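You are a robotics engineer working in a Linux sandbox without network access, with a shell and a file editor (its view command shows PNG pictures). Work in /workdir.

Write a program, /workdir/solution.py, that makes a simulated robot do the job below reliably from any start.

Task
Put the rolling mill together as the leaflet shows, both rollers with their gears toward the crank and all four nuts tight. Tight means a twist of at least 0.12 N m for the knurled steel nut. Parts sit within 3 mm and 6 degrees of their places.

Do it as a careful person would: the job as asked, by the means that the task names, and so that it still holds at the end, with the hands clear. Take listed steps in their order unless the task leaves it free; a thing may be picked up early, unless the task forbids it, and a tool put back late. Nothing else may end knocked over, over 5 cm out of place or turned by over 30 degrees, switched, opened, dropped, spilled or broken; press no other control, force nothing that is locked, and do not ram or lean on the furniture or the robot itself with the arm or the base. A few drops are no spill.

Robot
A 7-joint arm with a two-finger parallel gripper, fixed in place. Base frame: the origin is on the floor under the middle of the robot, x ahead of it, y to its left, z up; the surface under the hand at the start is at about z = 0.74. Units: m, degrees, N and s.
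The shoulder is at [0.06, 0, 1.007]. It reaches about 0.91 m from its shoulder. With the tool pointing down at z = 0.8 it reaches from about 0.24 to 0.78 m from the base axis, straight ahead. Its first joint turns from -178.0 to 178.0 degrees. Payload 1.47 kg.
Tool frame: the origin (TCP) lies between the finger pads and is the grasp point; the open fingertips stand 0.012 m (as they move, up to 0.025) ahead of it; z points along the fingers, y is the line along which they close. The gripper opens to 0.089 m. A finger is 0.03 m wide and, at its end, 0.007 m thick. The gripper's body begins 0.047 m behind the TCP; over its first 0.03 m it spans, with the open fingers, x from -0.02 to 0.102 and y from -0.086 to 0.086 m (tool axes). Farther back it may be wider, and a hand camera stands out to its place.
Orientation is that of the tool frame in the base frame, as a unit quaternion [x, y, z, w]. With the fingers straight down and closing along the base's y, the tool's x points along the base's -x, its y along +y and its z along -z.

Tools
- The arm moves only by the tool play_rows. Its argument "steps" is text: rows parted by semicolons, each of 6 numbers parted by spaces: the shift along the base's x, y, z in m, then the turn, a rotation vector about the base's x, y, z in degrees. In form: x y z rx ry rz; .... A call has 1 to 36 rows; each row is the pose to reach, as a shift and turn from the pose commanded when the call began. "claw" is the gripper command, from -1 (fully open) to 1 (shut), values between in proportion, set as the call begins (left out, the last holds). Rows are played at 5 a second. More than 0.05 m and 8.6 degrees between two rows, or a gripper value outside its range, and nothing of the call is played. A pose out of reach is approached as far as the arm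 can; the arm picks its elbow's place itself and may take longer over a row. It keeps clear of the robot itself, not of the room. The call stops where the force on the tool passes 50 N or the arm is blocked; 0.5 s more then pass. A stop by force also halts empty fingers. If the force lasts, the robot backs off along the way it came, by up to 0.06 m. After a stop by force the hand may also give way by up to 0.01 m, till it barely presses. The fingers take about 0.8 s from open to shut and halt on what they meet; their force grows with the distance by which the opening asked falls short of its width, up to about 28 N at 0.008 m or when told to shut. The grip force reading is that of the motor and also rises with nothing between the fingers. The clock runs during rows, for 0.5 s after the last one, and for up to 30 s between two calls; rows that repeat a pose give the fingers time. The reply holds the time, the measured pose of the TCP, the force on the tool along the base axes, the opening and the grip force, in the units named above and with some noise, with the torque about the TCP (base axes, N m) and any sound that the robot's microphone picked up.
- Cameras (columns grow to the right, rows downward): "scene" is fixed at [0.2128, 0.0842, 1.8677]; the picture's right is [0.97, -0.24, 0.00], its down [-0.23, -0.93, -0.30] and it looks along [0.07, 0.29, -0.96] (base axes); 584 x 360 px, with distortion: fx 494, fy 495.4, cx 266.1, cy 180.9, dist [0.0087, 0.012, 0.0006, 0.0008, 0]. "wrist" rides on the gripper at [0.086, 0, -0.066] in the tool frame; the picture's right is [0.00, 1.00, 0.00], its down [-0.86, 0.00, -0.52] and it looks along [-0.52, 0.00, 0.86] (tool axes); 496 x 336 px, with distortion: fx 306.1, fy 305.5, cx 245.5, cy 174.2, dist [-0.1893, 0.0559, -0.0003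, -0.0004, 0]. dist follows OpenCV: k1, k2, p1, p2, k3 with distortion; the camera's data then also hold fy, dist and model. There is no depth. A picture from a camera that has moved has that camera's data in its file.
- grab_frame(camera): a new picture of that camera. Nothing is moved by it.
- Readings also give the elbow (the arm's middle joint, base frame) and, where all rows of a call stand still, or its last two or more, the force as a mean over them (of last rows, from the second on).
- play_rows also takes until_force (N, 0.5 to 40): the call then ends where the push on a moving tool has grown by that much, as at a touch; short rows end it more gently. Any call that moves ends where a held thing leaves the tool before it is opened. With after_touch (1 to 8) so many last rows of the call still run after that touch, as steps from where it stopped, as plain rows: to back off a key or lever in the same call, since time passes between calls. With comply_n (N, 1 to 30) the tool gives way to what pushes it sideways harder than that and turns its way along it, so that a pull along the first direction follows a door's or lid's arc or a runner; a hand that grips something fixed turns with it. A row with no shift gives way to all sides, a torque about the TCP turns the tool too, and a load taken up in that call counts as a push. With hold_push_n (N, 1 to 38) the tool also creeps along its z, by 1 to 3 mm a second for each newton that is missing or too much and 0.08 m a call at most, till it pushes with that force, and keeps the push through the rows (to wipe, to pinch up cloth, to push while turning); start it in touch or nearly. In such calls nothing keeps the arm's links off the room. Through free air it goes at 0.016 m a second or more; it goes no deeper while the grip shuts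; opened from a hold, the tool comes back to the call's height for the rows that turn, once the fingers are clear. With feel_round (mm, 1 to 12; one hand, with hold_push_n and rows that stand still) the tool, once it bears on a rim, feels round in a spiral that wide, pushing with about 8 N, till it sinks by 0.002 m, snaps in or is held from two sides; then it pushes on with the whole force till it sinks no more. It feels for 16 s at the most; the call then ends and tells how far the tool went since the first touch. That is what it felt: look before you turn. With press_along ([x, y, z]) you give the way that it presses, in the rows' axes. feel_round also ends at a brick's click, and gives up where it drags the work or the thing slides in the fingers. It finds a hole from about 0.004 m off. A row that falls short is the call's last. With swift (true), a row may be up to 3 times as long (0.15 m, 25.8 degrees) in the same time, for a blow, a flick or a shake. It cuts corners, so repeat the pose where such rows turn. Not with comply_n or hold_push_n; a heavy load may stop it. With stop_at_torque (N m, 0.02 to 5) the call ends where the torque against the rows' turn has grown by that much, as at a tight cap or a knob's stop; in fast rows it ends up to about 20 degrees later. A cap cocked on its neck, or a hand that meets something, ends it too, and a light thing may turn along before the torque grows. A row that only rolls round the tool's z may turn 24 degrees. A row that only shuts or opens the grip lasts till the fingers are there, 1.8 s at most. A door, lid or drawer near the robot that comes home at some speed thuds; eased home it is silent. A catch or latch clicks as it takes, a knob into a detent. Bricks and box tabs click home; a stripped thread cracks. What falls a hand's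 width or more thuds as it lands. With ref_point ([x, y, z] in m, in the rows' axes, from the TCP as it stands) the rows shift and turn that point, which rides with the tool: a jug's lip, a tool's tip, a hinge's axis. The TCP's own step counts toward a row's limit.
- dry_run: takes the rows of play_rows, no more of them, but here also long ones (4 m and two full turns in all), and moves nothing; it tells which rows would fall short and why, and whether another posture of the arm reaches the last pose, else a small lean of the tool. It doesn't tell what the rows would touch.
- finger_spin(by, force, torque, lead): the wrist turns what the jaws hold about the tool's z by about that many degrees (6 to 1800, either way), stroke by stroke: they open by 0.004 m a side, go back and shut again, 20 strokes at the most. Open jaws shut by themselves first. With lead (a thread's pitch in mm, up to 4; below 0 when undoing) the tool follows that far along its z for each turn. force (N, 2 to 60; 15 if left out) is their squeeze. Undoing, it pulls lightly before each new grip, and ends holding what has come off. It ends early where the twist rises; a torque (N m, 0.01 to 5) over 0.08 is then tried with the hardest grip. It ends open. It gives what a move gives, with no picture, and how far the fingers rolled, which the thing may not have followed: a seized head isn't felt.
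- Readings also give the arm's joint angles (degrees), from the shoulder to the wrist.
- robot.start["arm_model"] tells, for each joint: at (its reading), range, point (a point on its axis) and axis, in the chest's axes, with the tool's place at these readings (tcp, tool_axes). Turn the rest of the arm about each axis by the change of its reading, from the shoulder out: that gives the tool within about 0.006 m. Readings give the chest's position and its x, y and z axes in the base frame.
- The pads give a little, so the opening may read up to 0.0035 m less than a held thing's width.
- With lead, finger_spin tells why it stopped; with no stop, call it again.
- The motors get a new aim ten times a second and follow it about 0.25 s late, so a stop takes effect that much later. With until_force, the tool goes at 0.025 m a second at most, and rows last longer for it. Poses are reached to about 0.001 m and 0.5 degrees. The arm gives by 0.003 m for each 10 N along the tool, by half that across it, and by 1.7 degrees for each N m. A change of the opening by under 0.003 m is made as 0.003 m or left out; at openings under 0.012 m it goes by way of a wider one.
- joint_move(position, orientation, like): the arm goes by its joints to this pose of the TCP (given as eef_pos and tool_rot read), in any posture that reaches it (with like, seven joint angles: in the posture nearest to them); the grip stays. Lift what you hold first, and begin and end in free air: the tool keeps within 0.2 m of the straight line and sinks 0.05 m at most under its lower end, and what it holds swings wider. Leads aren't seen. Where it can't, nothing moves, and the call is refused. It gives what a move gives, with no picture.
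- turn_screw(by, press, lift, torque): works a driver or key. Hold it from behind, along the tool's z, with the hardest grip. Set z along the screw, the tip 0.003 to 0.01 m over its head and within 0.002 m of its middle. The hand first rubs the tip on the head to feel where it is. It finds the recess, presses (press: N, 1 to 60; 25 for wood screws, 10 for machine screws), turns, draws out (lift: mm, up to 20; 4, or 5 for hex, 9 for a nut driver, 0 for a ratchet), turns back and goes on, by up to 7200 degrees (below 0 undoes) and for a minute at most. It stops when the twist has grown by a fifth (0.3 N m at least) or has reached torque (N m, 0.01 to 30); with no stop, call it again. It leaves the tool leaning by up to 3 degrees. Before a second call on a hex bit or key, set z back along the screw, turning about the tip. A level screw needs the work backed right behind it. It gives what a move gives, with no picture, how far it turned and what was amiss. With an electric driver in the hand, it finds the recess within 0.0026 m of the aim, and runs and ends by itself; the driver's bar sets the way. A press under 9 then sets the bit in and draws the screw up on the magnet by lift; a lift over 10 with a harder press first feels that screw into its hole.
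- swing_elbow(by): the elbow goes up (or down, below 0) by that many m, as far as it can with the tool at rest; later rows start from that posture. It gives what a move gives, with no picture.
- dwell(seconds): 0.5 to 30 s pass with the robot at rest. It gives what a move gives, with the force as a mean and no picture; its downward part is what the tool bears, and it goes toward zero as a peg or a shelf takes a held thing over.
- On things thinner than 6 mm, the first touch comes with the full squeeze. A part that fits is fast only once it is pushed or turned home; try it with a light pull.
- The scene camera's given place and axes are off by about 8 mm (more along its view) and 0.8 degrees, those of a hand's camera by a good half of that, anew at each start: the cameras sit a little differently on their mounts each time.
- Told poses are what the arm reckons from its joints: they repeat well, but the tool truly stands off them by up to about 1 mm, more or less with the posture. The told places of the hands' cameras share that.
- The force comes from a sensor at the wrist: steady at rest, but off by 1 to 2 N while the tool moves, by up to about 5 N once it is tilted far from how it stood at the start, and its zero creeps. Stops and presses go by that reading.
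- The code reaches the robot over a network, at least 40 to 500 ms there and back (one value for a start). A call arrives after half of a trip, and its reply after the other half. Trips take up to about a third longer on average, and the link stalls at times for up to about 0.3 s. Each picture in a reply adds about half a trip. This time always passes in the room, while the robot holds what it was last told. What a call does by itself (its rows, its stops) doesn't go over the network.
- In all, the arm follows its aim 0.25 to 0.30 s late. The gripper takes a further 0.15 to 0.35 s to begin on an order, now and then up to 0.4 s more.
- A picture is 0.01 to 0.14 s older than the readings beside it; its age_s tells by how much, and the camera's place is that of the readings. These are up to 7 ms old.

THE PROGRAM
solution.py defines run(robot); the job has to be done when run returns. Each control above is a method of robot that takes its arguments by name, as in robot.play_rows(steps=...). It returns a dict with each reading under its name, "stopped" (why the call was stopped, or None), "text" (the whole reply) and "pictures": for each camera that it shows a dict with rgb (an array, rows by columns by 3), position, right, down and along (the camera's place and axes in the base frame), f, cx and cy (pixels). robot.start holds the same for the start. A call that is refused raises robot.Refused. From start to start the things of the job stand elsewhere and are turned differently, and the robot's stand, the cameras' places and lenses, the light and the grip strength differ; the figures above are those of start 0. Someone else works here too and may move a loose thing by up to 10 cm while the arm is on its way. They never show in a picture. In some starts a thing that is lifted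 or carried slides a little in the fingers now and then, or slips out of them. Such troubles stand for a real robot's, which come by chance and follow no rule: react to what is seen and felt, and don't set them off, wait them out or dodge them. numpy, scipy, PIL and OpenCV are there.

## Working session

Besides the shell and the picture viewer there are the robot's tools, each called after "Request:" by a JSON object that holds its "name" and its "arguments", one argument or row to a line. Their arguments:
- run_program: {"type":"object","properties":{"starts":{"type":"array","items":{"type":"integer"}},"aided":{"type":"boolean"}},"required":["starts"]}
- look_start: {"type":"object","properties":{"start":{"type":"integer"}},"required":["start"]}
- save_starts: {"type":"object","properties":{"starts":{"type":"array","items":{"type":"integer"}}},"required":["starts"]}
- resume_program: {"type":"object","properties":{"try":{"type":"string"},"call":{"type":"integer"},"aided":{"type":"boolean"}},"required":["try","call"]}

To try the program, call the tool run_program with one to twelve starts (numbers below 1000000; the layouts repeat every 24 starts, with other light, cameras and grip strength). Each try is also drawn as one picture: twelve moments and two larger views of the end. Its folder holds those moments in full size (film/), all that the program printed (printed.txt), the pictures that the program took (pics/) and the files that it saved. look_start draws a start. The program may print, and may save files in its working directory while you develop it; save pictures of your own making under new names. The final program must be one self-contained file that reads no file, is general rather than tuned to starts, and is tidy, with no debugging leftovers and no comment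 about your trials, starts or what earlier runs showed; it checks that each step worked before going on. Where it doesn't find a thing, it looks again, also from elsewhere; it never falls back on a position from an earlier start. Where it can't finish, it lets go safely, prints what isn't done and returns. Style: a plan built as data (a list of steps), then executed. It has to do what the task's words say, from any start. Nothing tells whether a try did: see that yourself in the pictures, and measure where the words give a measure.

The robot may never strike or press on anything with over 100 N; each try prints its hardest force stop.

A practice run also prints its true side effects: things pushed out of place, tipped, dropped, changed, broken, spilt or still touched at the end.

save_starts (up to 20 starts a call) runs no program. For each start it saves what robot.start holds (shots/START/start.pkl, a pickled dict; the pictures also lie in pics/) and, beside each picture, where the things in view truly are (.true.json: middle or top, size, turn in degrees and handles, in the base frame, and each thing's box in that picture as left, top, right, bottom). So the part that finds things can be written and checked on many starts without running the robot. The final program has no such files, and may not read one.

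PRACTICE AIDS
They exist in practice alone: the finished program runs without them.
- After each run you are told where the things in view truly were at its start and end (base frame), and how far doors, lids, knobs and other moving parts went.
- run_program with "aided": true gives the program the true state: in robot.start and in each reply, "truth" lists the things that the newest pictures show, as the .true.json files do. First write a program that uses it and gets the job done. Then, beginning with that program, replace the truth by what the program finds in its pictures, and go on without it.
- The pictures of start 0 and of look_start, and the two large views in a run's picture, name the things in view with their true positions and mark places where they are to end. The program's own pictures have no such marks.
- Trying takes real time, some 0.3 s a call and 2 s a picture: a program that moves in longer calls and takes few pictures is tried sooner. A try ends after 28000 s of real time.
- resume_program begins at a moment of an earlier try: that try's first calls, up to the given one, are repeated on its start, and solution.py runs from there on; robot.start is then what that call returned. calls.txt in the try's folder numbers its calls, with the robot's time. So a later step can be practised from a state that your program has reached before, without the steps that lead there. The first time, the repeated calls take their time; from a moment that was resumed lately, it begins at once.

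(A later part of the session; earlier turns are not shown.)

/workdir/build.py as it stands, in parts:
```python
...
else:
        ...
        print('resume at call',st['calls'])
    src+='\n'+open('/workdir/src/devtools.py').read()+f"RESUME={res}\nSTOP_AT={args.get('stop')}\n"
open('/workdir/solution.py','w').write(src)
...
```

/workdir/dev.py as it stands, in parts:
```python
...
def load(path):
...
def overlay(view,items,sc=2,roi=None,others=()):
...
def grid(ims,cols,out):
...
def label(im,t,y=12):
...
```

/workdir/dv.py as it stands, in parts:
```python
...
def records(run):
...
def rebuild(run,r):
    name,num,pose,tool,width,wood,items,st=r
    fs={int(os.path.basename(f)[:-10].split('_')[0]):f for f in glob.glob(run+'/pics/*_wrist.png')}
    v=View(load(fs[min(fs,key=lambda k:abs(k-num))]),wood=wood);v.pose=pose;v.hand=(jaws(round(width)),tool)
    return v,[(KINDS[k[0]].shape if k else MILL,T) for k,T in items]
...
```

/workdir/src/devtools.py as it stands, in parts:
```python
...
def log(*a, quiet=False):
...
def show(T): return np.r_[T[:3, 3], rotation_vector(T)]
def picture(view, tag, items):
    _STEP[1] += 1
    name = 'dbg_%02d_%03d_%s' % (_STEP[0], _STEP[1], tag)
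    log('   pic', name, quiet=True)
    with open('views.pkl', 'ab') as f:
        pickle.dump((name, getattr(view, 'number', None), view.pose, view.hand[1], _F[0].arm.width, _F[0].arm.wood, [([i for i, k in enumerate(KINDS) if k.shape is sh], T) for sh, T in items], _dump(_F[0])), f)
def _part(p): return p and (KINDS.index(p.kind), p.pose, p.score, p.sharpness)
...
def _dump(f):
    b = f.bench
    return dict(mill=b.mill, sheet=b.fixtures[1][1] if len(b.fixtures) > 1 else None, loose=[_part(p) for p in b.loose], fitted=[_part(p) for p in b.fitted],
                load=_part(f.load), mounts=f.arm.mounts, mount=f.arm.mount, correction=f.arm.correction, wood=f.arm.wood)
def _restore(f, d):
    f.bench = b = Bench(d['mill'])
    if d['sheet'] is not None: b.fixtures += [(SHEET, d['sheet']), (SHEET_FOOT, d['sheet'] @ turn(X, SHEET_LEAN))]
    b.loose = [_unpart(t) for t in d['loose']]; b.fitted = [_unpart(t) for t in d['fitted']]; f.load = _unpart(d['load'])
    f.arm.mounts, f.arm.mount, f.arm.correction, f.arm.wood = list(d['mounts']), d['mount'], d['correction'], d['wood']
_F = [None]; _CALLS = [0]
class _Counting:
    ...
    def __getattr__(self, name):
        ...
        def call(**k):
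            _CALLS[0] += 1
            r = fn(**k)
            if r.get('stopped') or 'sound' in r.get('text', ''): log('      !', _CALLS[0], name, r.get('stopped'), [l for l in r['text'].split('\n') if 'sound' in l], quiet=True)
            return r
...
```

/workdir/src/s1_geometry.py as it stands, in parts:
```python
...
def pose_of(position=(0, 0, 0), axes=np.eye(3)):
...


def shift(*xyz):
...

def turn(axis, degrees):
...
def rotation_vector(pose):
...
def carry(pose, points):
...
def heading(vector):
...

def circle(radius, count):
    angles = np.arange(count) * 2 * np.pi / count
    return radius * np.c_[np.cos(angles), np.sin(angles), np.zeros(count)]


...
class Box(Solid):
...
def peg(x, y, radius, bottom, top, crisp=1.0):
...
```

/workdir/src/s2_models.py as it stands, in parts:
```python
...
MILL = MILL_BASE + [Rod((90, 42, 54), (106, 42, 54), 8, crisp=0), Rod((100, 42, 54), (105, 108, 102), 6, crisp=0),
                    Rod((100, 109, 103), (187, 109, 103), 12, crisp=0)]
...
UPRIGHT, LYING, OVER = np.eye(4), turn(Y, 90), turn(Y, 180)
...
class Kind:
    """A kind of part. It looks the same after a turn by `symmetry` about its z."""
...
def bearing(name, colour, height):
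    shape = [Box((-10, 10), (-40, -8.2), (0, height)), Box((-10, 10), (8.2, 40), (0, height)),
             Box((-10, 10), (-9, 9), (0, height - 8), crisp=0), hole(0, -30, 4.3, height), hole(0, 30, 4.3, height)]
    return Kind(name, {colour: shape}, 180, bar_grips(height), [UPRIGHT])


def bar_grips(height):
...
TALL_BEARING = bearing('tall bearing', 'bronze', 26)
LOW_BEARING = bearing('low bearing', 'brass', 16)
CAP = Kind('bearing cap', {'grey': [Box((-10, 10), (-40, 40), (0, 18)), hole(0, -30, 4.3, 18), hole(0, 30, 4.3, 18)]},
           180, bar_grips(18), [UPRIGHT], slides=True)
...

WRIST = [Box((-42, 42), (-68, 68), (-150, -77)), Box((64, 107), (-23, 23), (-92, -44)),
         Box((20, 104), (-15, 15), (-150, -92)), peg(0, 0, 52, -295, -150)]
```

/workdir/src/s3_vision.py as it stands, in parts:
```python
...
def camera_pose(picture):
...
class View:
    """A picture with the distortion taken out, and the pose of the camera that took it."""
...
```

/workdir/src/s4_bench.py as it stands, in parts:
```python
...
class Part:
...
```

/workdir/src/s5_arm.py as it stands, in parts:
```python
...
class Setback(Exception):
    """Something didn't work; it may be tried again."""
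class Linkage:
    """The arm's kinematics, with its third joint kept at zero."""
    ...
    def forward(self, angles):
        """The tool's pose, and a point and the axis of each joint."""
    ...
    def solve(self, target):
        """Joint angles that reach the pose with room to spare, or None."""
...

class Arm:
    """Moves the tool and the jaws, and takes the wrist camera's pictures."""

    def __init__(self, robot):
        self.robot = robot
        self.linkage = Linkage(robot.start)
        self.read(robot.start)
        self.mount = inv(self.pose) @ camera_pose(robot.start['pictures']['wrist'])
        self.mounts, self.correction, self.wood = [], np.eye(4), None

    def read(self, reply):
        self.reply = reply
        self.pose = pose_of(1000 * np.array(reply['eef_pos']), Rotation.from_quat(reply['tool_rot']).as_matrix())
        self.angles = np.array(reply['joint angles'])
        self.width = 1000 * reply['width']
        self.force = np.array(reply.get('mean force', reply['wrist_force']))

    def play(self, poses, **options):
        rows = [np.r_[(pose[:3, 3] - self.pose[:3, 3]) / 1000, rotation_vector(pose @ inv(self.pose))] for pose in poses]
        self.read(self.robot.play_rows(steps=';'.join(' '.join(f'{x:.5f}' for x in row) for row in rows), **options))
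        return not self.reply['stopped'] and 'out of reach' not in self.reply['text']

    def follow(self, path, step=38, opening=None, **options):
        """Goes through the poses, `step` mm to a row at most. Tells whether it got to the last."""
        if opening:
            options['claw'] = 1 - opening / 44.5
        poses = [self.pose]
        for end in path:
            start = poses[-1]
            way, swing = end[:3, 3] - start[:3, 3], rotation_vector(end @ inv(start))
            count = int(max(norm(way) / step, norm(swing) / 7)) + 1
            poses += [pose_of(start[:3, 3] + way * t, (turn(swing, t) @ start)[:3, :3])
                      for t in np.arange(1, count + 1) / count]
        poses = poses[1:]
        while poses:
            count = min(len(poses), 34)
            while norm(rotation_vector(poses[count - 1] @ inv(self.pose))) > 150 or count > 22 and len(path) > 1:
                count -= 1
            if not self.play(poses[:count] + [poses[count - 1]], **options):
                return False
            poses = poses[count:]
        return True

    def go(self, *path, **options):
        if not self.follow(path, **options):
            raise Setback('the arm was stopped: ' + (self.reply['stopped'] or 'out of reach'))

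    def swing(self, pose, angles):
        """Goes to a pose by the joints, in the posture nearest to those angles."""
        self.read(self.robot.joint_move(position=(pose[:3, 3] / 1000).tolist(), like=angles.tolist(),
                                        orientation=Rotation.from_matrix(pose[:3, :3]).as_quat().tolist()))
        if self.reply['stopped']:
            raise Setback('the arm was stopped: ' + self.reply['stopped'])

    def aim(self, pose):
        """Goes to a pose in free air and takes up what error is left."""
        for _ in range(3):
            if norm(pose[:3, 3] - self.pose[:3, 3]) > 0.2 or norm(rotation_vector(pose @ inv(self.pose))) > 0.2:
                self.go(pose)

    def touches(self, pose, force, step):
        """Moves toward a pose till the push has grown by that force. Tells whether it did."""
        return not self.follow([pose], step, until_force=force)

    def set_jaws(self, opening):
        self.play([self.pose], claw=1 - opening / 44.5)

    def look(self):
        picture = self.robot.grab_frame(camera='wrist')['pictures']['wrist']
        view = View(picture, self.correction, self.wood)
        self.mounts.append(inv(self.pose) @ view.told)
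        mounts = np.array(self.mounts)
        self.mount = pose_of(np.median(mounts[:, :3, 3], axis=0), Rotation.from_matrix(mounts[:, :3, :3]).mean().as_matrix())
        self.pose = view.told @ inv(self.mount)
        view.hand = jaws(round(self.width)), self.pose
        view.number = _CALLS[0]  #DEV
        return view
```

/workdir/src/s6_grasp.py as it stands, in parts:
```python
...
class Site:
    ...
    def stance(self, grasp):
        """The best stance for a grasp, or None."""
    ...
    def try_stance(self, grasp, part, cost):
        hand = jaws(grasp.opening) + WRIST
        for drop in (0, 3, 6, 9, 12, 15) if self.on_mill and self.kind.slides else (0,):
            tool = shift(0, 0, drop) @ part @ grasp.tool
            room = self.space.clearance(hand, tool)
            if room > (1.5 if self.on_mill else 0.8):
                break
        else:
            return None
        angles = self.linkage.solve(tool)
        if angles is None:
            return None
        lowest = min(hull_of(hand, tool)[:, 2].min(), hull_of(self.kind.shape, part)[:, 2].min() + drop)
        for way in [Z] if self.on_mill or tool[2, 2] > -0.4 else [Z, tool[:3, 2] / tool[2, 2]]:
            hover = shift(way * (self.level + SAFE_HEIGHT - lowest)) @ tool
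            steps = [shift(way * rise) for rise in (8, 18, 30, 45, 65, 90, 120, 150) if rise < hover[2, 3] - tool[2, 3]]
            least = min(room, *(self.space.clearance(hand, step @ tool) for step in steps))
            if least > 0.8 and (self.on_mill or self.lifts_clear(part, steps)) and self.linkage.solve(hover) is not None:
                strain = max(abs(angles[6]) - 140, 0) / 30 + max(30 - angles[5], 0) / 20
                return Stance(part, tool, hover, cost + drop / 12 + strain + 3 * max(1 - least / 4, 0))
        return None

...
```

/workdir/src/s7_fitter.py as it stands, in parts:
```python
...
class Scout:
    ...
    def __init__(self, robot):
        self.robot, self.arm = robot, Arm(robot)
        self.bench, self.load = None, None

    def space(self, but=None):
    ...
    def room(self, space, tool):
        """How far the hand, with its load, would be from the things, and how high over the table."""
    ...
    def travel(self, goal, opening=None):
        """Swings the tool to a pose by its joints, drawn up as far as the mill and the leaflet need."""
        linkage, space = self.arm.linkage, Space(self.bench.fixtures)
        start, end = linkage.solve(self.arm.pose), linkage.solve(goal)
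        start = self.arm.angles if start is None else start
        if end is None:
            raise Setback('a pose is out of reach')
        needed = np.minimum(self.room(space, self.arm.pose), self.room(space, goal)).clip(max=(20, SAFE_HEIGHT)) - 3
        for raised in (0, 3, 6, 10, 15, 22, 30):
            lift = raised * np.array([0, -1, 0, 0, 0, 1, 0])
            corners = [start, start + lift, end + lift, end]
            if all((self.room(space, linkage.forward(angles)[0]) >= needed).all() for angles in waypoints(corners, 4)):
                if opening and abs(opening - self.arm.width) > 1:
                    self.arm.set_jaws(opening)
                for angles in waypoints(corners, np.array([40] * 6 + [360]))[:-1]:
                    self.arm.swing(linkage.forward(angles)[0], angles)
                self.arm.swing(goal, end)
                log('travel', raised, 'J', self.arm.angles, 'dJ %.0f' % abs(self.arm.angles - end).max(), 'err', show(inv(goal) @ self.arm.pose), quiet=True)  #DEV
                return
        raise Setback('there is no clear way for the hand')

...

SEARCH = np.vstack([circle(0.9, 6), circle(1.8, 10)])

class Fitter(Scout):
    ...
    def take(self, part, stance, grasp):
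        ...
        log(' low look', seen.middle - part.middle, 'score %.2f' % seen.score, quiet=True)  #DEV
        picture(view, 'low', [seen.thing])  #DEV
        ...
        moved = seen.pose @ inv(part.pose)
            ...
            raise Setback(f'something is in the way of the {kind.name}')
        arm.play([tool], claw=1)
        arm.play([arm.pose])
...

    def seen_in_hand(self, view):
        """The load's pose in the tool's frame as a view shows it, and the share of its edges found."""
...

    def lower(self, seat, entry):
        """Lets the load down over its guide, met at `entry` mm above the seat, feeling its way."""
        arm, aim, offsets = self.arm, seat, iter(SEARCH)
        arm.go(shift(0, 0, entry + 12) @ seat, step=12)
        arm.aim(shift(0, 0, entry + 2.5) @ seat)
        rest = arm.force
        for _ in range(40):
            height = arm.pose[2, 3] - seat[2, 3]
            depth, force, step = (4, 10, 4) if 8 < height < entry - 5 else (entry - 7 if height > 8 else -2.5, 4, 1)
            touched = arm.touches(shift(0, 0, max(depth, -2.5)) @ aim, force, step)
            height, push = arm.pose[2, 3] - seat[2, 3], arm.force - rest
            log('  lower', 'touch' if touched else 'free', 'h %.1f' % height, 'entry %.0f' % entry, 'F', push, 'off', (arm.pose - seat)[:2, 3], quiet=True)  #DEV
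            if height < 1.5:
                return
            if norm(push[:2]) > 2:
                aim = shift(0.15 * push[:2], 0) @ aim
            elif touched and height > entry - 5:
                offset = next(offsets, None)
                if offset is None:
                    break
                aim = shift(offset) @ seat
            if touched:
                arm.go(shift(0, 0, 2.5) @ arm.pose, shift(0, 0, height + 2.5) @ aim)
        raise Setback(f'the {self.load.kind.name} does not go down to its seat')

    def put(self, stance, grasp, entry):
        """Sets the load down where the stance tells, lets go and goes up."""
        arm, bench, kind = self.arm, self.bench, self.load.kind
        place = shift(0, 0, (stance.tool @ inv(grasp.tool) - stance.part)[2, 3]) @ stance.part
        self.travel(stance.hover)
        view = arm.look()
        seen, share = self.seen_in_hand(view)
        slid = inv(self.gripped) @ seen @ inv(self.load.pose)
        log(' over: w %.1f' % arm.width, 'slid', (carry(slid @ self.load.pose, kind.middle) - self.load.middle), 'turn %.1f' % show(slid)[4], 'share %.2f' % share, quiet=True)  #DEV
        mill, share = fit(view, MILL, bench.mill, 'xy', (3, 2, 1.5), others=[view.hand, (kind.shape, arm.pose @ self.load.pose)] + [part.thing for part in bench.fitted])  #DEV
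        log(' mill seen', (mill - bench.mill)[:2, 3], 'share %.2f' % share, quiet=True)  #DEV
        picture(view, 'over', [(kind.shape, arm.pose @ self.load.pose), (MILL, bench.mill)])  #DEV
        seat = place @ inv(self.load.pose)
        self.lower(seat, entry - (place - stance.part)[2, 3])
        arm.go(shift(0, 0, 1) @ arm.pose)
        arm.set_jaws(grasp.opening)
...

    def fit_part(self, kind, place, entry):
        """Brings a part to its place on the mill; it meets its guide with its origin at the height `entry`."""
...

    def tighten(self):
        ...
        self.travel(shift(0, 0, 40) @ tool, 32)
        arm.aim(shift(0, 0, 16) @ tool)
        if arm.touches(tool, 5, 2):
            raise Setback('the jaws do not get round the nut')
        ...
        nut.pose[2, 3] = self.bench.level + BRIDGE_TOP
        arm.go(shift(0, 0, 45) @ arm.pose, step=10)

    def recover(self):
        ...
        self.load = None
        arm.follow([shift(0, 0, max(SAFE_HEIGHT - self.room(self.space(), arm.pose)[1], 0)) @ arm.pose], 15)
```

```bash
cd /workdir && python - <<'E'
p='src/s5_arm.py';s=open(p).read()
old=s[s.index('class Arm:'):s.index('    def look(self):')]
new='''class Arm:
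    """Moves the tool and the jaws, and takes the wrist camera's pictures.

    `pose` is where the tool is; `aim`, from which rows count, is where it was told to be.
    """

    def __init__(self, robot):
        self.robot = robot
        self.linkage = Linkage(robot.start)
        self.read(robot.start)
        self.mount = inv(self.pose) @ camera_pose(robot.start['pictures']['wrist'])
        self.mounts, self.correction, self.wood = [], np.eye(4), None

    def read(self, reply):
        self.reply = reply
        self.pose = self.aim = pose_of(1000 * np.array(reply['eef_pos']), Rotation.from_quat(reply['tool_rot']).as_matrix())
        self.angles = np.array(reply['joint angles'])
        self.width = 1000 * reply['width']
        self.force = np.array(reply.get('mean force', reply['wrist_force']))

    def play(self, poses, **options):
        """Plays one row for each pose. Tells whether all were played."""
        start = self.aim
        rows = [np.r_[(pose - start)[:3, 3] / 1000, rotation_vector(pose @ inv(start))] for pose in poses]
        self.read(self.robot.play_rows(steps=';'.join(' '.join(f'{x:.5f}' for x in row) for row in rows), **options))
        if "on the row's line" in (self.reply['stopped'] or ''):
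            line = between([start] + poses, 0.1)
            self.aim = min(line, key=lambda pose: norm((pose - self.pose)[:3, 3]))
        elif not self.reply['stopped'] and 'out of reach' not in self.reply['text']:
            self.aim = poses[-1]
            return True
        return False

    def follow(self, path, step, **options):
        """Goes through the poses, `step` mm to a row at most. Tells whether it got to the last."""
        poses = between([self.aim, *path], step)
        return all(self.play(poses[k:k + 35] + poses[k:k + 35][-1:], **options) for k in range(0, len(poses), 35))

    def go(self, *path, step=20):
        if not self.follow(path, step):
            raise Setback('the arm was stopped: ' + (self.reply['stopped'] or 'out of reach'))

    def touches(self, pose, force, step):
        """Moves toward a pose till the push has grown by that force. Tells whether it did."""
        return not self.follow([pose], step, until_force=force)

    def swing(self, pose, angles):
        """Goes to a pose by the joints, in the posture nearest to those angles."""
        self.read(self.robot.joint_move(position=(pose[:3, 3] / 1000).tolist(), like=angles.tolist(),
                                        orientation=Rotation.from_matrix(pose[:3, :3]).as_quat().tolist()))
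        if self.reply['stopped']:
            raise Setback('the arm was stopped: ' + self.reply['stopped'])
        self.aim = pose

    def set_jaws(self, opening):
        self.play([self.aim], claw=1 - opening / 44.5)

'''
s=s.replace(old,new)
s=s.replace("        view.number = _CALLS[0]  #DEV\n","        view.raw = picture  #DEV\n")
open(p,'w').write(s)

p='src/s1_geometry.py';s=open(p).read()
s=s.replace('''def circle(radius, count):''','''def between(poses, step):
    """Poses along straight lines through the given ones, the first left out, `step` mm apart at most."""
    path = []
    for start, end in itertools.pairwise(poses):
        way, swing = (end - start)[:3, 3], rotation_vector(end @ inv(start))
        count = int(max(norm(way) / step, norm(swing) / 4)) + 1
        path += [pose_of(start[:3, 3] + way * t, (turn(swing, t) @ start)[:3, :3]) for t in np.arange(1, count + 1) / count]
    return path


def circle(radius, count):''')
open(p,'w').write(s)

p='src/s2_models.py';s=open(p).read()
s=s.replace("""WRIST = [Box((-42, 42), (-68, 68), (-150, -77)), Box((64, 107), (-23, 23), (-92, -44)),
         Box((20, 104), (-15, 15), (-150, -92)), peg(0, 0, 52, -295, -150)]""","""WRIST = [Box((-42, 42), (-68, 68), (-150, -77)), Box((20, 104), (-30, 30), (-150, -46.5)),
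         Box((64, 107), (-23, 23), (-92, -44)), peg(0, 0, 52, -295, -150)]""")
s=s.replace("return Kind(name, {colour: shape}, 180, bar_grips(height), [UPRIGHT])","return Kind(name, {colour: shape}, 180, bar_grips(height), [UPRIGHT], slides=True)")
open(p,'w').write(s)
p='src/s6_grasp.py';s=open(p).read()
s=s.replace("for drop in (0, 3, 6, 9, 12, 15) if","for drop in range(0, 25, 3) if")
open(p,'w').write(s)

p='src/devtools.py';s=open(p).read()
s=s.replace("getattr(view, 'number', None)","{**view.raw, 'rgb': cv2.imencode('.png', np.asarray(view.raw['rgb']))[1]}")
s=s.replace("if r.get('stopped') or 'sound' in r.get('text', ''):","if r.get('stopped') and 'as much as was asked' not in r['stopped'] or 'sound' in r.get('text', ''):")
s=s.replace("load=_part(f.load),","load=_part(f.load), centres=getattr(f, 'centres', None),")
s=s.replace("    f.arm.mounts, f.arm.mount,","    f.centres = list(d.get('centres') or [])\n    f.arm.mounts, f.arm.mount,")
open(p,'w').write(s)
p='dv.py';s=open(p).read()
s=s.replace(s[s.index("    fs={int"):s.index("v.pose=pose")],"    v=View({**num,'rgb':cv2.imdecode(num['rgb'],1)},wood=wood);")
open(p,'w').write(s)

p='src/s7_fitter.py';s=open(p).read()
s=s.replace("        self.bench, self.load = None, None\n","        self.bench, self.load, self.centres = None, None, []\n")
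old=s[s.index("        arm.play([tool], claw=1)"):s.index("    def seen_in_hand")]
new='''        arm.set_jaws(0)
        arm.play([arm.aim])
        if not -4.5 < arm.width - grasp.width < 1.5:
            raise Setback(f'the jaws did not get the {kind.name}')
        view = arm.look()
        across = turn(Z, heading(arm.pose[:3, 1]))
        pose = arm.pose @ shift(0, np.median(self.centres or 0), 0) @ inv(grasp.tool)
        pose[2, 3] = stance.part[2, 3]
        crisp = kind in (TALL_BEARING, LOW_BEARING, CAP) and grasp.width < 30
        pose, share = fit(view, kind.shape, pose, 'xy' if crisp else 'y', (6, 4, 3, 2, 1.5), across, kind.colour, [view.hand])
        if crisp:
            self.centres.append((inv(arm.pose) @ pose @ grasp.tool)[1, 3])
        log(' gripped w %.1f' % arm.width, 'F', arm.force, 'in hand', show(inv(arm.pose) @ pose @ grasp.tool)[:3], 'share %.2f' % share, 'free', show(inv(arm.pose) @ fit(view, kind.shape, pose, 'xyc' if part.period > 90 else 'xy', (2, 1.5), across, kind.colour, [view.hand])[0] @ grasp.tool)[[0, 1, 5]], quiet=True)  #DEV
        picture(view, 'grip', [(kind.shape, pose)])  #DEV
        self.load = Part(kind, inv(arm.pose) @ pose)
        self.gripped = self.seen_in_hand(view)[0] @ inv(self.load.pose)
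        bench.loose.remove(part)
        arm.go(shift(12 * way) @ arm.aim, step=4)
        arm.go(stance.hover, step=25)

'''
s=s.replace(old,new)
old=s[s.index("    def lower(self"):s.index("    def fit_part")]
new='''    def lower(self, seat, entry):
        """Lets the load down over its guide, met at `entry` mm above the seat, feeling its way."""
        arm, offsets, offset, lowest = self.arm, iter(SEARCH), 0 * Z, np.inf
        arm.go(shift(0, 0, entry + 12) @ seat, shift(0, 0, entry + 2.5) @ seat, step=8)
        while True:
            height = (arm.aim - seat)[2, 3]
            depth, force, step = (4, 8, 4) if 8 < height < entry - 16 else (max(entry - 18 if height > 8 else 0, 3) - 5, 5, 1.5)
            touched = arm.touches(shift(offset + depth * Z) @ seat, force, step)
            height = (arm.pose - seat)[2, 3]
            log('  lower', 'touch' if touched else 'free', 'h %.1f' % height, 'entry %.0f' % entry, 'F', arm.force, 'aim', offset[:2], 'off', (arm.pose - seat)[:2, 3], quiet=True)  #DEV
            if height < 1.5:
                return
            if touched:
                if height < lowest - 3:
                    offsets, lowest = iter(SEARCH), height
                offset = next(offsets, None)
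                if offset is None:
                    raise Setback(f'the {self.load.kind.name} does not go down to its seat')
                arm.go(shift(offset + (height + 2) * Z) @ seat)

    def put(self, stance, grasp, entry):
        """Sets the load down where the stance tells, lets go and goes up."""
        arm, bench, kind = self.arm, self.bench, self.load.kind
        place = shift(0, 0, (stance.tool @ inv(grasp.tool) - stance.part)[2, 3]) @ stance.part
        self.travel(stance.hover)
        view = arm.look()
        seen, share = self.seen_in_hand(view)
        slid = inv(self.gripped) @ seen @ inv(self.load.pose)
        log(' over: w %.1f' % arm.width, 'slid', (carry(slid @ self.load.pose, kind.middle) - self.load.middle), 'turn %.1f' % show(slid)[4], 'share %.2f' % share, quiet=True)  #DEV
        mill, share = fit(view, MILL, bench.mill, 'xy', (3, 2, 1.5), others=[view.hand, (kind.shape, arm.pose @ self.load.pose)] + [part.thing for part in bench.fitted])
        log(' mill seen', (mill - bench.mill)[:2, 3], 'share %.2f' % share, quiet=True)  #DEV
        picture(view, 'over', [(kind.shape, arm.pose @ self.load.pose), (MILL, bench.mill)])  #DEV
        if share > 0.4 and norm(mill - bench.mill) < 1.5:
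            place = mill @ inv(bench.mill) @ place
        seat = place @ inv(self.load.pose)
        self.lower(seat, entry - (place - stance.part)[2, 3])
        arm.set_jaws(grasp.opening)
        self.load = None
        arm.go(shift(0, 0, 15) @ arm.aim, step=5)
        arm.go(shift(0, 0, (stance.hover - arm.aim)[2, 3]) @ arm.aim, step=25)

'''
s=s.replace(old,new)
s=s.replace("SEARCH = np.vstack([circle(0.9, 6), circle(1.8, 10)])","SEARCH = np.vstack([circle(0, 2), circle(0.4, 5), circle(0.9, 7), circle(1.6, 10)])")
s=s.replace("        arm.aim(shift(0, 0, 16) @ tool)\n","        arm.go(shift(0, 0, 16) @ tool)\n")
s=s.replace("arm.go(shift(0, 0, 45) @ arm.pose, step=10)","arm.go(shift(0, 0, 45) @ arm.aim, step=10)")
s=s.replace("arm.pose)[1], 0)) @ arm.pose], 15)","arm.pose)[1], 0)) @ arm.aim], 15)")
s=s.replace("start, end = linkage.solve(self.arm.pose), linkage.solve(goal)\n        start = self.arm.angles if start is None else start","start, end = self.arm.angles, linkage.solve(goal)")
s=s.replace("needed = np.minimum(self.room(space, self.arm.pose),","needed = np.minimum(self.room(space, linkage.forward(start)[0]),")
open(p,'w').write(s)
E
python build.py
```

```text
1360 lines
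```

Request:
{"name": "run_program", "arguments": {
  "starts": [0]
}}

```text
start 0: the program ran to its end; ended at 1681 s after 607 calls; force stops 0; side effects: none; picture: runs/012_start0/film.png
truly, at the start (base frame, m): tall bronze bearing middle [0.004, 0.476, 0.753], turned 43.0 degrees; low brass bearing middle [0.285, 0.698, 0.748], turned -160.0 degrees; dark bearing cap middle [0.08, 0.607, 0.749], turned -3.0 degrees; tall bronze bearing middle [0.087, 0.487, 0.753], turned 13.0 degrees; low brass bearing middle [0.168, 0.445, 0.748], turned -36.0 degrees; dark bearing cap middle [0.309, 0.562, 0.749], turned -144.0 degrees; steel roller middle [0.626, 0.166, 0.765], turned 43.0 degrees; steel roller middle [0.678, 0.219, 0.765], turned 43.0 degrees; red spring middle [0.413, 0.552, 0.75], turned 142.0 degrees; red spring middle [0.351, 0.584, 0.75], turned -27.0 degrees; red spring middle [0.343, 0.447, 0.75], turned 171.0 degrees; red spring middle [0.353, 0.257, 0.75], turned 60.0 degrees; green top bridge middle [0.193, 0.344, 0.752], turned 133.0 degrees; small brass gear middle [0.7, 0.353, 0.752], turned -141.0 degrees; small brass gear middle [0.544, 0.296, 0.752], turned 156.0 degrees; large gear with handle middle [0.654, 0.019, 0.766], turned -149.0 degrees
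truly, at the end (base frame, m): low brass bearing middle [0.447, 0.355, 0.819], turned 135.0 degrees; dark bearing cap middle [0.447, 0.355, 0.836], turned -45.0 degrees; tall bronze bearing middle [0.383, 0.419, 0.778], turned -45.0 degrees; low brass bearing middle [0.383, 0.419, 0.819], turned -45.0 degrees; dark bearing cap middle [0.384, 0.419, 0.836], turned 135.0 degrees; steel roller middle [0.42, 0.383, 0.827], turned -139.0 degrees; steel roller middle [0.42, 0.382, 0.791], turned -136.0 degrees; green top bridge middle [0.415, 0.386, 0.857], turned 135.0 degrees; small brass gear middle [0.447, 0.355, 0.869], turned -110.0 degrees; small brass gear middle [0.383, 0.418, 0.869], turned -114.0 degrees; large gear with handle middle [0.415, 0.386, 0.883], turned -45.0 degrees; knurled steel nut middle [0.404, 0.44, 0.871], turned -165.0 degrees; knurled steel nut middle [0.426, 0.334, 0.871], turned 44.0 degrees; knurled steel nut middle [0.468, 0.376, 0.871], turned -30.0 degrees; knurled steel nut middle [0.362, 0.398, 0.871], turned 150.0 degrees; leaflet middle [0.563, 0.625, 0.873], turned -44.0 degrees
spot_mill 0.7374690771102905
spot_mill 0.849867582321167
mill [414.97 386.33 739.58   0.     0.   -44.78] share 0.86 views 8 mount [-0.39  2.42 -6.44  0.08  0.03 -0.05]
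mill [414.95 386.37 739.55   0.     0.   -44.95] share 0.84 views 10 mount [ 0.08  2.48 -6.68  0.08 -0.06  0.11]
parts [2, 1, 1, 2, 2, 2, 2, 4, 4]
The rolling mill is together.
```

```bash
cd /workdir; cp -r src src_v1; grep -v '^travel\|   pic ' runs/012_start0/log.txt | cut -c1-150 | sed -n '7,300p'
```

```text
parts [2, 1, 1, 2, 2, 2, 2, 4, 4]
== step 2 fit a tall bearing call 42 clock 54.3 real 39
tall bearing at [-303. -161.   13.] direct w20/28 lean 0/0
 low look [ 0.15 -0.04  0.  ] score 0.93
 gripped w 19.9 F [-0.12 -0.35  0.66] in hand [0.67 0.77 0.07] share 0.67 free [0.66 0.76 0.08]
 over: w 19.9 slid [-0.06  0.    0.31] turn -0.4 share 0.82
 mill seen [0.27 0.07] share 0.81
  lower free h 59.3 entry 82 F [ 0.2 -0.3 -3.5] aim [0. 0.] off [-0.05 -0.01]
  lower free h 3.7 entry 82 F [-0.2 -0.2 -3.3] aim [0. 0.] off [-0.25 -0.01]
  lower free h -1.7 entry 82 F [ 0.3 -0.2 -3.1] aim [0. 0.] off [-0.25  0.49]
== step 3 fit a tall bearing call 66 clock 121.4 real 69
tall bearing at [-354. -227.   13.] direct w20/28 lean 0/0
 low look [0.01 0.16 0.  ] score 0.91
 gripped w 19.9 F [ 0.61 -0.4   0.43] in hand [ 0.42  0.8  -0.1 ] share 0.76 free [0.43 0.77 0.09]
 over: w 19.9 slid [-0.43  0.    0.66] turn -0.8 share 0.82
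 mill seen [0.19 0.12] share 0.87
  lower free h 58.8 entry 82 F [-0.2 -0.3 -3.4] aim [0. 0.] off [0.08 0.03]
  lower free h 4.0 entry 82 F [ 0.3 -0.6 -3.5] aim [0. 0.] off [0.08 0.03]
  lower free h -1.9 entry 82 F [ 0.2 -0.1 -3.2] aim [0. 0.] off [0.08 0.33]
== step 4 lay in the lower roller call 93 clock 175.2 real 97
roller at [305.  66.  25.] direct w35/45 lean 15/15
 low look [0.82 0.88 0.  ] score 0.91
 gripped w 34.7 F [ 0.72 -0.35 -0.28] in hand [-1.37  0.78 -0.27] share 0.55 free [-1.37  0.74 -0.03]
 over: w 34.7 slid [ 0.01  0.   -0.04] turn -0.5 share 0.70
 mill seen [-0.18 -0.11] share 0.79
  lower touch h 16.4 entry 18 F [ 0.4 -0.3 -6.4] aim [0. 0.] off [0.96 0.31]
  lower touch h 0.6 entry 18 F [ 0.2  0.2 -5.1] aim [0. 0.] off [ 0.16 -0.09]
== step 5 fit a spring call 119 clock 226.7 real 126
spring at [-93.  -8.  10.] direct w15/23 lean 0/0
 low look [0.02 0.28 0.  ] score 0.93
 gripped w 14.7 F [ 0.34 -0.26 -0.32] in hand [-0.09  0.78 -0.01] share 0.54 free [-0.11  0.85  0.  ]
 over: w 14.7 slid [-0.  -0.   0.3] turn -1.0 share 0.91
 mill seen [ 0.12 -0.1 ] share 0.85
  lower free h 51.3 entry 74 F [ 0.2 -0.3 -0.3] aim [0. 0.] off [0.54 0.04]
  lower free h 4.1 entry 74 F [-0.1  0.  -0.6] aim [0. 0.] off [0.44 0.14]
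  lower free h -1.3 entry 74 F [ 0.2 -0.3 -0.3] aim [0. 0.] off [0.24 0.04]
== step 6 fit a spring call 145 clock 276.4 real 148
spring at [  48. -135.   10.] direct w15/23 lean 0/0
 low look [-0.15  0.03  0.  ] score 0.95
 gripped w 15.0 F [ 0.18 -0.17 -0.13] in hand [-0.37  0.78 -0.14] share 0.54 free [-0.59  0.49  0.  ]
 over: w 15.0 slid [-1.47  0.    1.53] turn -0.7 share 0.79
 mill seen [0.19 0.18] share 0.85
  lower free h 45.2 entry 68 F [ 0.2 -0.2 -0.3] aim [0. 0.] off [ 0.21 -0.2 ]
  lower free h 4.0 entry 68 F [ 0.  -0.1  0. ] aim [0. 0.] off [0.31 0.2 ]
  lower free h -1.4 entry 68 F [ 0.4 -0.4  0.1] aim [0. 0.] off [0.41 0.3 ]
== step 7 fit a spring call 170 clock 330.1 real 176
spring at [-118.  115.   10.] direct w15/23 lean 0/0
 low look [ 0.31 -0.39  0.  ] score 0.93
 gripped w 15.0 F [ 0.16 -0.29 -0.32] in hand [0.53 0.78 0.37] share 0.65 free [ 0.58  0.63 -0.  ]
 over: w 15.0 slid [-0.5   0.    0.42] turn -0.4 share 0.79
 mill seen [ 0.16 -0.16] share 0.83
  lower free h 51.4 entry 74 F [ 0.2 -0.1 -0.2] aim [0. 0.] off [-0.15  0.5 ]
  lower free h 4.3 entry 74 F [ 0.2 -0.2 -0.1] aim [0. 0.] off [0.05 0.2 ]
  lower free h -1.5 entry 74 F [-0.1 -0.3 -0.4] aim [0. 0.] off [-0.05  0.3 ]
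== step 8 fit a spring call 197 clock 380.5 real 200
spring at [-185.   94.   10.] direct w15/23 lean 0/0
 low look [ 0.17 -0.23  0.  ] score 0.94
 gripped w 15.0 F [ 0.41 -0.27 -0.09] in hand [-0.06  0.78  0.41] share 0.62 free [-0.05  0.7  -0.  ]
 over: w 15.0 slid [ 0.16  0.   -0.25] turn -0.5 share 0.83
 mill seen [0.19 0.02] share 0.71
  lower free h 48.5 entry 71 F [ 0.  -0.1 -0.2] aim [0. 0.] off [0.2  0.07]
  lower free h 4.4 entry 71 F [-0.1 -0.2 -0.2] aim [0. 0.] off [ 0.2  -0.33]
  lower free h -1.7 entry 71 F [ 0.2  0.2 -0.3] aim [0. 0.] off [-0.2   0.07]
== step 9 fit a low bearing call 224 clock 430.0 real 224
low bearing at [-216. -134.    8.] direct w20/28 lean 0/0
 low look [0.32 0.27 0.  ] score 0.93
 gripped w 19.9 F [ 0.21 -0.16  0.41] in hand [0.21 0.71 0.5 ] share 0.62 free [ 0.45  0.71 -0.13]
 over: w 19.9 slid [ 0.04 -0.   -0.09] turn -0.0 share 0.76
 mill seen [ 0.27 -0.08] share 0.66
  lower free h 36.7 entry 60 F [ 0.4 -0.3 -1.4] aim [0. 0.] off [0.08 0.26]
  lower free h 3.8 entry 60 F [ 0.4 -0.4 -1.9] aim [0. 0.] off [-0.42  0.06]
  lower touch h 1.1 entry 60 F [-0.1 -0.4  0.1] aim [0. 0.] off [0.18 0.46]
== step 10 fit a low bearing call 250 clock 477.6 real 249
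low bearing at [-312.  128.    8.] direct w20/28 lean 15/15
 low look [0.53 0.31 0.  ] score 0.93
 gripped w 19.9 F [ 0.47 -0.06  0.13] in hand [-0.31  0.8  -0.18] share 0.70 free [-0.33  0.79  0.04]
 over: w 19.9 slid [-0.19 -0.    0.38] turn -0.2 share 0.73
 mill seen [0.09 0.1 ] share 0.77
  lower free h 37.5 entry 60 F [ 0.3 -0.2 -1.9] aim [0. 0.] off [0.55 0.02]
  lower free h 3.9 entry 60 F [ 0.2  0.  -2.1] aim [0. 0.] off [0.65 0.52]
  lower touch h 1.1 entry 60 F [ 0.5  0.3 -0.1] aim [0. 0.] off [ 0.35 -0.28]
== step 11 lay in the upper roller call 276 clock 523.7 real 272
roller at [305.  -8.  25.] direct w35/45 lean 0/0
 low look [0.96 0.62 0.  ] score 0.79
 gripped w 34.3 F [0.24 0.48 0.54] in hand [-1.58  0.78  0.29] share 0.30 free [-1.57  0.97 -0.06]
 over: w 34.3 slid [ 0.1  -0.   -0.51] turn -0.2 share 0.53
 mill seen [-0.1  -0.18] share 0.74
  lower touch h 0.6 entry 18 F [ 0.5  0.5 -5. ] aim [0. 0.] off [0.15 0.09]
== step 12 fit a bearing cap call 299 clock 564.9 real 290
bearing cap at [-198.   49.    9.] direct w20/28 lean 0/0
 low look [-0.03  0.01  0.  ] score 0.96
 gripped w 19.9 F [ 0.66 -0.02  0.01] in hand [0.96 0.83 0.38] share 0.65 free [1.   0.81 0.15]
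 over: w 19.9 slid [ 0.09 -0.   -0.49] turn 0.7 share 0.78
 mill seen [0.25 0.  ] share 0.71
  lower free h 9.5 entry 32 F [ 0.3 -0.1 -2.2] aim [0. 0.] off [0.01 0.23]
  lower free h 4.1 entry 32 F [ 0.5  0.  -2.1] aim [0. 0.] off [-0.09  0.13]
  lower free h -1.8 entry 32 F [ 0.   0.  -2.1] aim [0. 0.] off [0.51 0.33]
== step 13 fit a bearing cap call 325 clock 611.3 real 312
bearing cap at [-392.  -81.    9.] direct w20/28 lean 0/0
 low look [0.07 0.01 0.  ] score 0.85
 gripped w 19.9 F [-0.04 -0.46  0.38] in hand [-0.25  0.63  0.5 ] share 0.62 free [-0.26  0.64  0.14]
 over: w 19.9 slid [ 0.06 -0.   -0.45] turn 0.9 share 0.76
 mill seen [0.26 0.14] share 0.77
  lower touch h 14.7 entry 29 F [-0.1 -0.3 -0.2] aim [0. 0.] off [0.82 0.16]
  lower free h 5.8 entry 29 F [ 0.1 -0.1 -2. ] aim [0. 0.] off [-0.08  0.06]
  lower free h -2.0 entry 29 F [-0.1 -0.1 -2.2] aim [0. 0.] off [-0.08 -0.04]
== step 14 fit the bridge call 353 clock 659.5 real 333
bridge at [-126. -187.   12.] direct w38/49 lean 0/0
 low look [0.08 0.68 0.  ] score 0.91
 gripped w 38.1 F [-0.2  -0.55  0.65] in hand [0.59 0.78 0.09] share 0.68 free [0.57 0.74 0.1 ]
 over: w 38.1 slid [-0.04  0.   -0.1 ] turn 0.1 share 0.67
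 mill seen [0.5  0.44] share 0.85
  lower free h 3.4 entry 26 F [ 0.4 -0.2 -5.1] aim [0. 0.] off [-0.01 -0.35]
  lower touch h 1.1 entry 26 F [ 0.3 -0.2 -2.9] aim [0. 0.] off [0.09 0.15]
== step 15 set a nut on its post call 377 clock 702.4 real 354
nut at [  62. -213.   11.] direct w21/29 lean 30/60
 low look [1.09 0.64 0.  ] score 0.58
 gripped w 20.3 F [ 0.52 -0.15  0.29] in hand [0.36 0.78 0.45] share 0.28 free [ 0.38  0.79 -0.19]
 over: w 20.3 slid [ 0.16  0.   -0.03] turn -3.0 share 0.78
 mill seen [0.02 0.19] share 0.88
  lower touch h 0.7 entry 5 F [ 0.1 -0.3  0.3] aim [0. 0.] off [-0.41  0.16]
== step 16 tighten that nut call 407 clock 747.7 real 373
  spin 1060.0 dz -2.6 strokes: 7
  spin 900.0 dz -5.4 strokes: 6
      ! 418 finger_spin the twist at the wrist rose to the torque asked for []
  spin 183.0 dz -5.7 stopped: the twist at the wrist rose to the torque asked for
== step 17 set a nut on its post call 419 clock 918.4 real 428
nut at [261. -77.  11.] direct w21/29 lean 45/45
 low look [0.43 1.7  0.  ] score 0.86
 gripped w 20.3 F [ 0.28 -0.64  0.1 ] in hand [-0.92  0.78 -0.7 ] share 0.49 free [-0.93  0.95  0.17]
 over: w 20.3 slid [ 1.01  0.   -0.03] turn 4.0 share 0.64
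 mill seen [0.13 0.28] share 0.72
  lower touch h 1.1 entry 5 F [-0.1 -0.4  0.3] aim [0. 0.] off [-0.58 -0.01]
== step 18 tighten that nut call 449 clock 964.7 real 447
  spin 1060.0 dz -3.6 strokes: 7
  spin 900.0 dz -8.4 strokes: 6
      ! 456 finger_spin the twist at the wrist rose to the torque asked for []
  spin 206.0 dz -7.8 stopped: the twist at the wrist rose to the torque asked for
== step 19 set a nut on its post call 457 clock 1131.1 real 502
nut at [ 344. -123.   11.] direct w21/29 lean 45/45
 low look [-1.02 -0.83  0.  ] score 0.89
 gripped w 20.3 F [ 0.23 -0.22  0.25] in hand [0.03 0.78 1.07] share 0.33 free [0.06 0.57 2.23]
 over: w 20.3 slid [-0.57  0.    1.44] turn 2.6 share 0.69
 mill seen [0.45 0.77] share 0.71
  lower free h 0.8 entry 5 F [-1.2  0.7  3.5] aim [0. 0.] off [-0.58  1.02]
== step 20 tighten that nut call 488 clock 1178.7 real 522
  spin 1060.0 dz -1.7 strokes: 7
  spin 890.0 dz -5.4 strokes: 6
      ! 496 finger_spin the twist at the wrist rose to the torque asked for []
  spin 183.0 dz -5.8 stopped: the twist at the wrist rose to the torque asked for
== step 21 set a nut on its post call 497 clock 1344.5 real 580
nut at [278. 196.  11.] direct w21/29 lean 60/30
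 low look [ 0.86 -0.87  0.  ] score 0.85
 gripped w 20.3 F [ 0.21 -0.11  0.3 ] in hand [0.02 0.78 0.47] share 0.39 free [0.04 0.67 0.73]
 over: w 20.3 slid [-0.14 -0.    0.36] turn 1.1 share 0.69
 mill seen [ 0.29 -0.17] share 0.84
  lower touch h 1.3 entry 5 F [0.5 0.5 0.3] aim [0. 0.] off [0.22 0.5 ]
== step 22 tighten that nut call 525 clock 1387.2 real 599
  spin 1060.0 dz -2.9 strokes: 7
  spin 890.0 dz -6.3 strokes: 6
      ! 533 finger_spin the twist at the wrist rose to the torque asked for []
  spin 206.0 dz -6.4 stopped: the twist at the wrist rose to the torque asked for
== step 23 fit a small gear call 534 clock 1554.1 real 666
small gear at [155.  27.  12.] direct w17/25 lean 0/0
 low look [0.4  0.09 0.  ] score 0.89
 gripped w 17.8 F [ 0.47 -0.17  0.04] in hand [-1.34  0.78  0.07] share 0.59 free [-1.44  0.53  0.  ]
 over: w 17.8 slid [ 0.27  0.   -1.45] turn -5.6 share 0.57
 mill seen [ 0.19 -0.25] share 0.62
  lower free h 3.2 entry 26 F [ 0.4  0.  -1. ] aim [0. 0.] off [ 0.22 -0.02]
  lower free h 1.3 entry 26 F [-0.5 -1.5  3.5] aim [0. 0.] off [0.42 0.38]
== step 24 fit a small gear call 559 clock 1596.2 real 688
small gear at [225. 178.  12.] direct w17/25 lean 15/15
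 low look [ 0.34 -0.69  0.  ] score 0.79
 gripped w 17.5 F [4.41 0.39 1.89] in hand [-1.2   0.78  1.12] share 0.53 free [-1.23  1.04  0.  ]
 over: w 17.5 slid [-0.14  0.    0.19] turn -2.1 share 0.76
 mill seen [0.07 0.31] share 0.86
  lower free h 3.5 entry 26 F [ 0.6 -0.5 -0.8] aim [0. 0.] off [ 0.31 -0.13]
  lower free h 0.6 entry 26 F [ 1.1 -1.6  2.9] aim [0. 0.] off [ 0.41 -0.13]
== step 25 fit the large gear call 583 clock 1636.1 real 713
large gear at [430. -91.  26.] direct w15/23 lean 0/0
 low look [ 0.26 -0.13  0.  ] score 0.84
 gripped w 16.1 F [0.12 0.19 0.44] in hand [-0.6   0.78  0.41] share 0.38 free [-0.68  0.56  0.21]
 over: w 16.1 slid [-0.23 -0.   -0.5 ] turn -1.3 share 0.59
 mill seen [-0.05  0.  ] share 0.81
  lower touch h 1.3 entry 12 F [ 0.5 -0.1 -1.8] aim [0. 0.] off [0.69 0.05]
```

View /workdir/runs/012_start0/film.png

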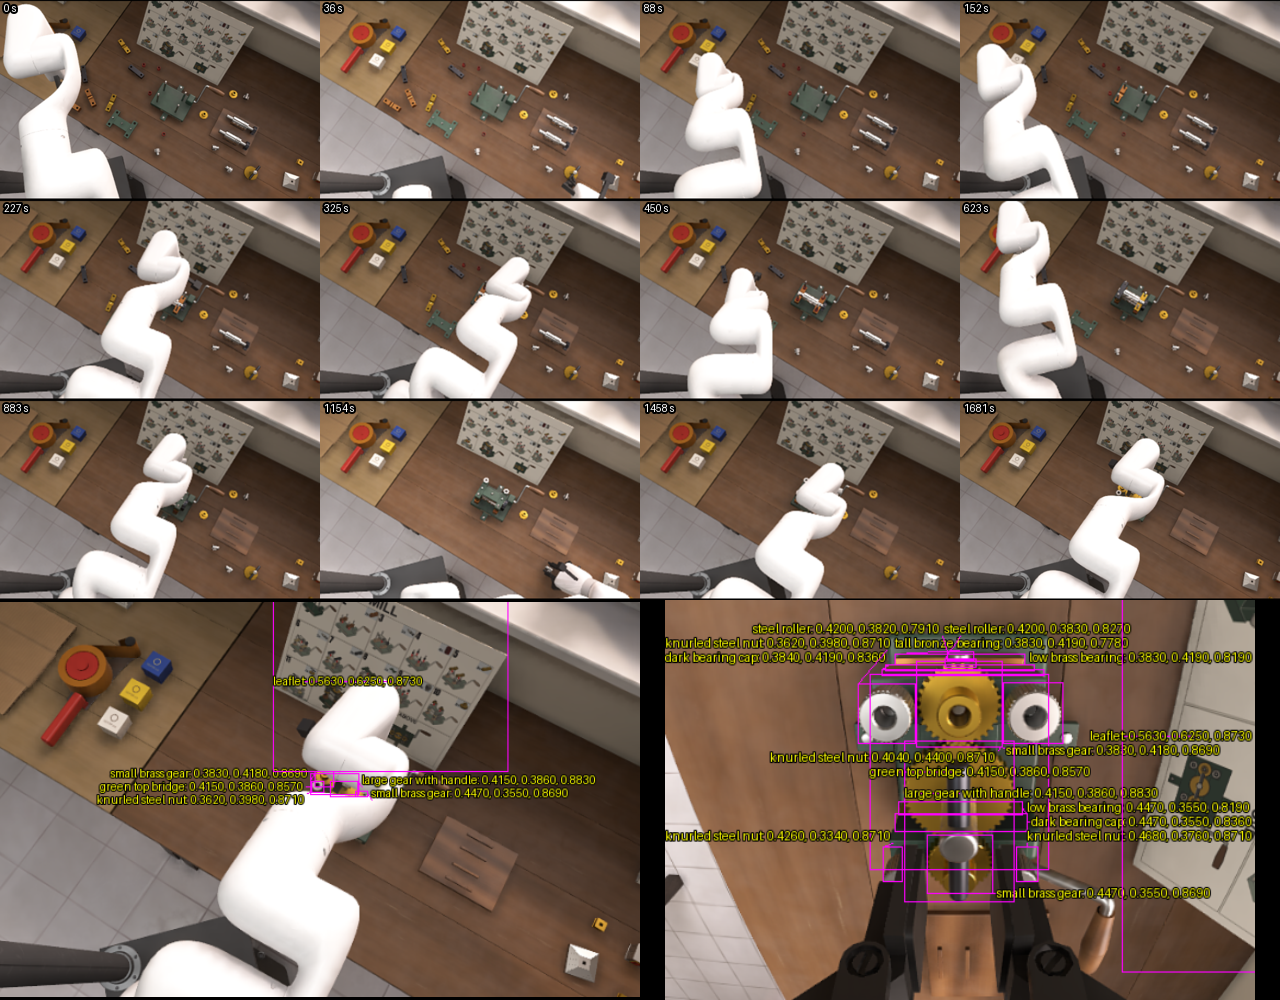

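```bash
cd /workdir && python - <<'E'
from dv import *
ims=[]
for r in records('runs/012_start0'):
    if 'done' in r[0] and int(r[0][4:6]) in (2,4,8,10,11,13,14,15,17,23,24,25):
        v,items=rebuild('',r);ims.append(label(overlay(v,items,0.8,others=[v.hand]),r[0]))
grid(ims,4,'v/a.png')
E
```

```text
(no output)
```

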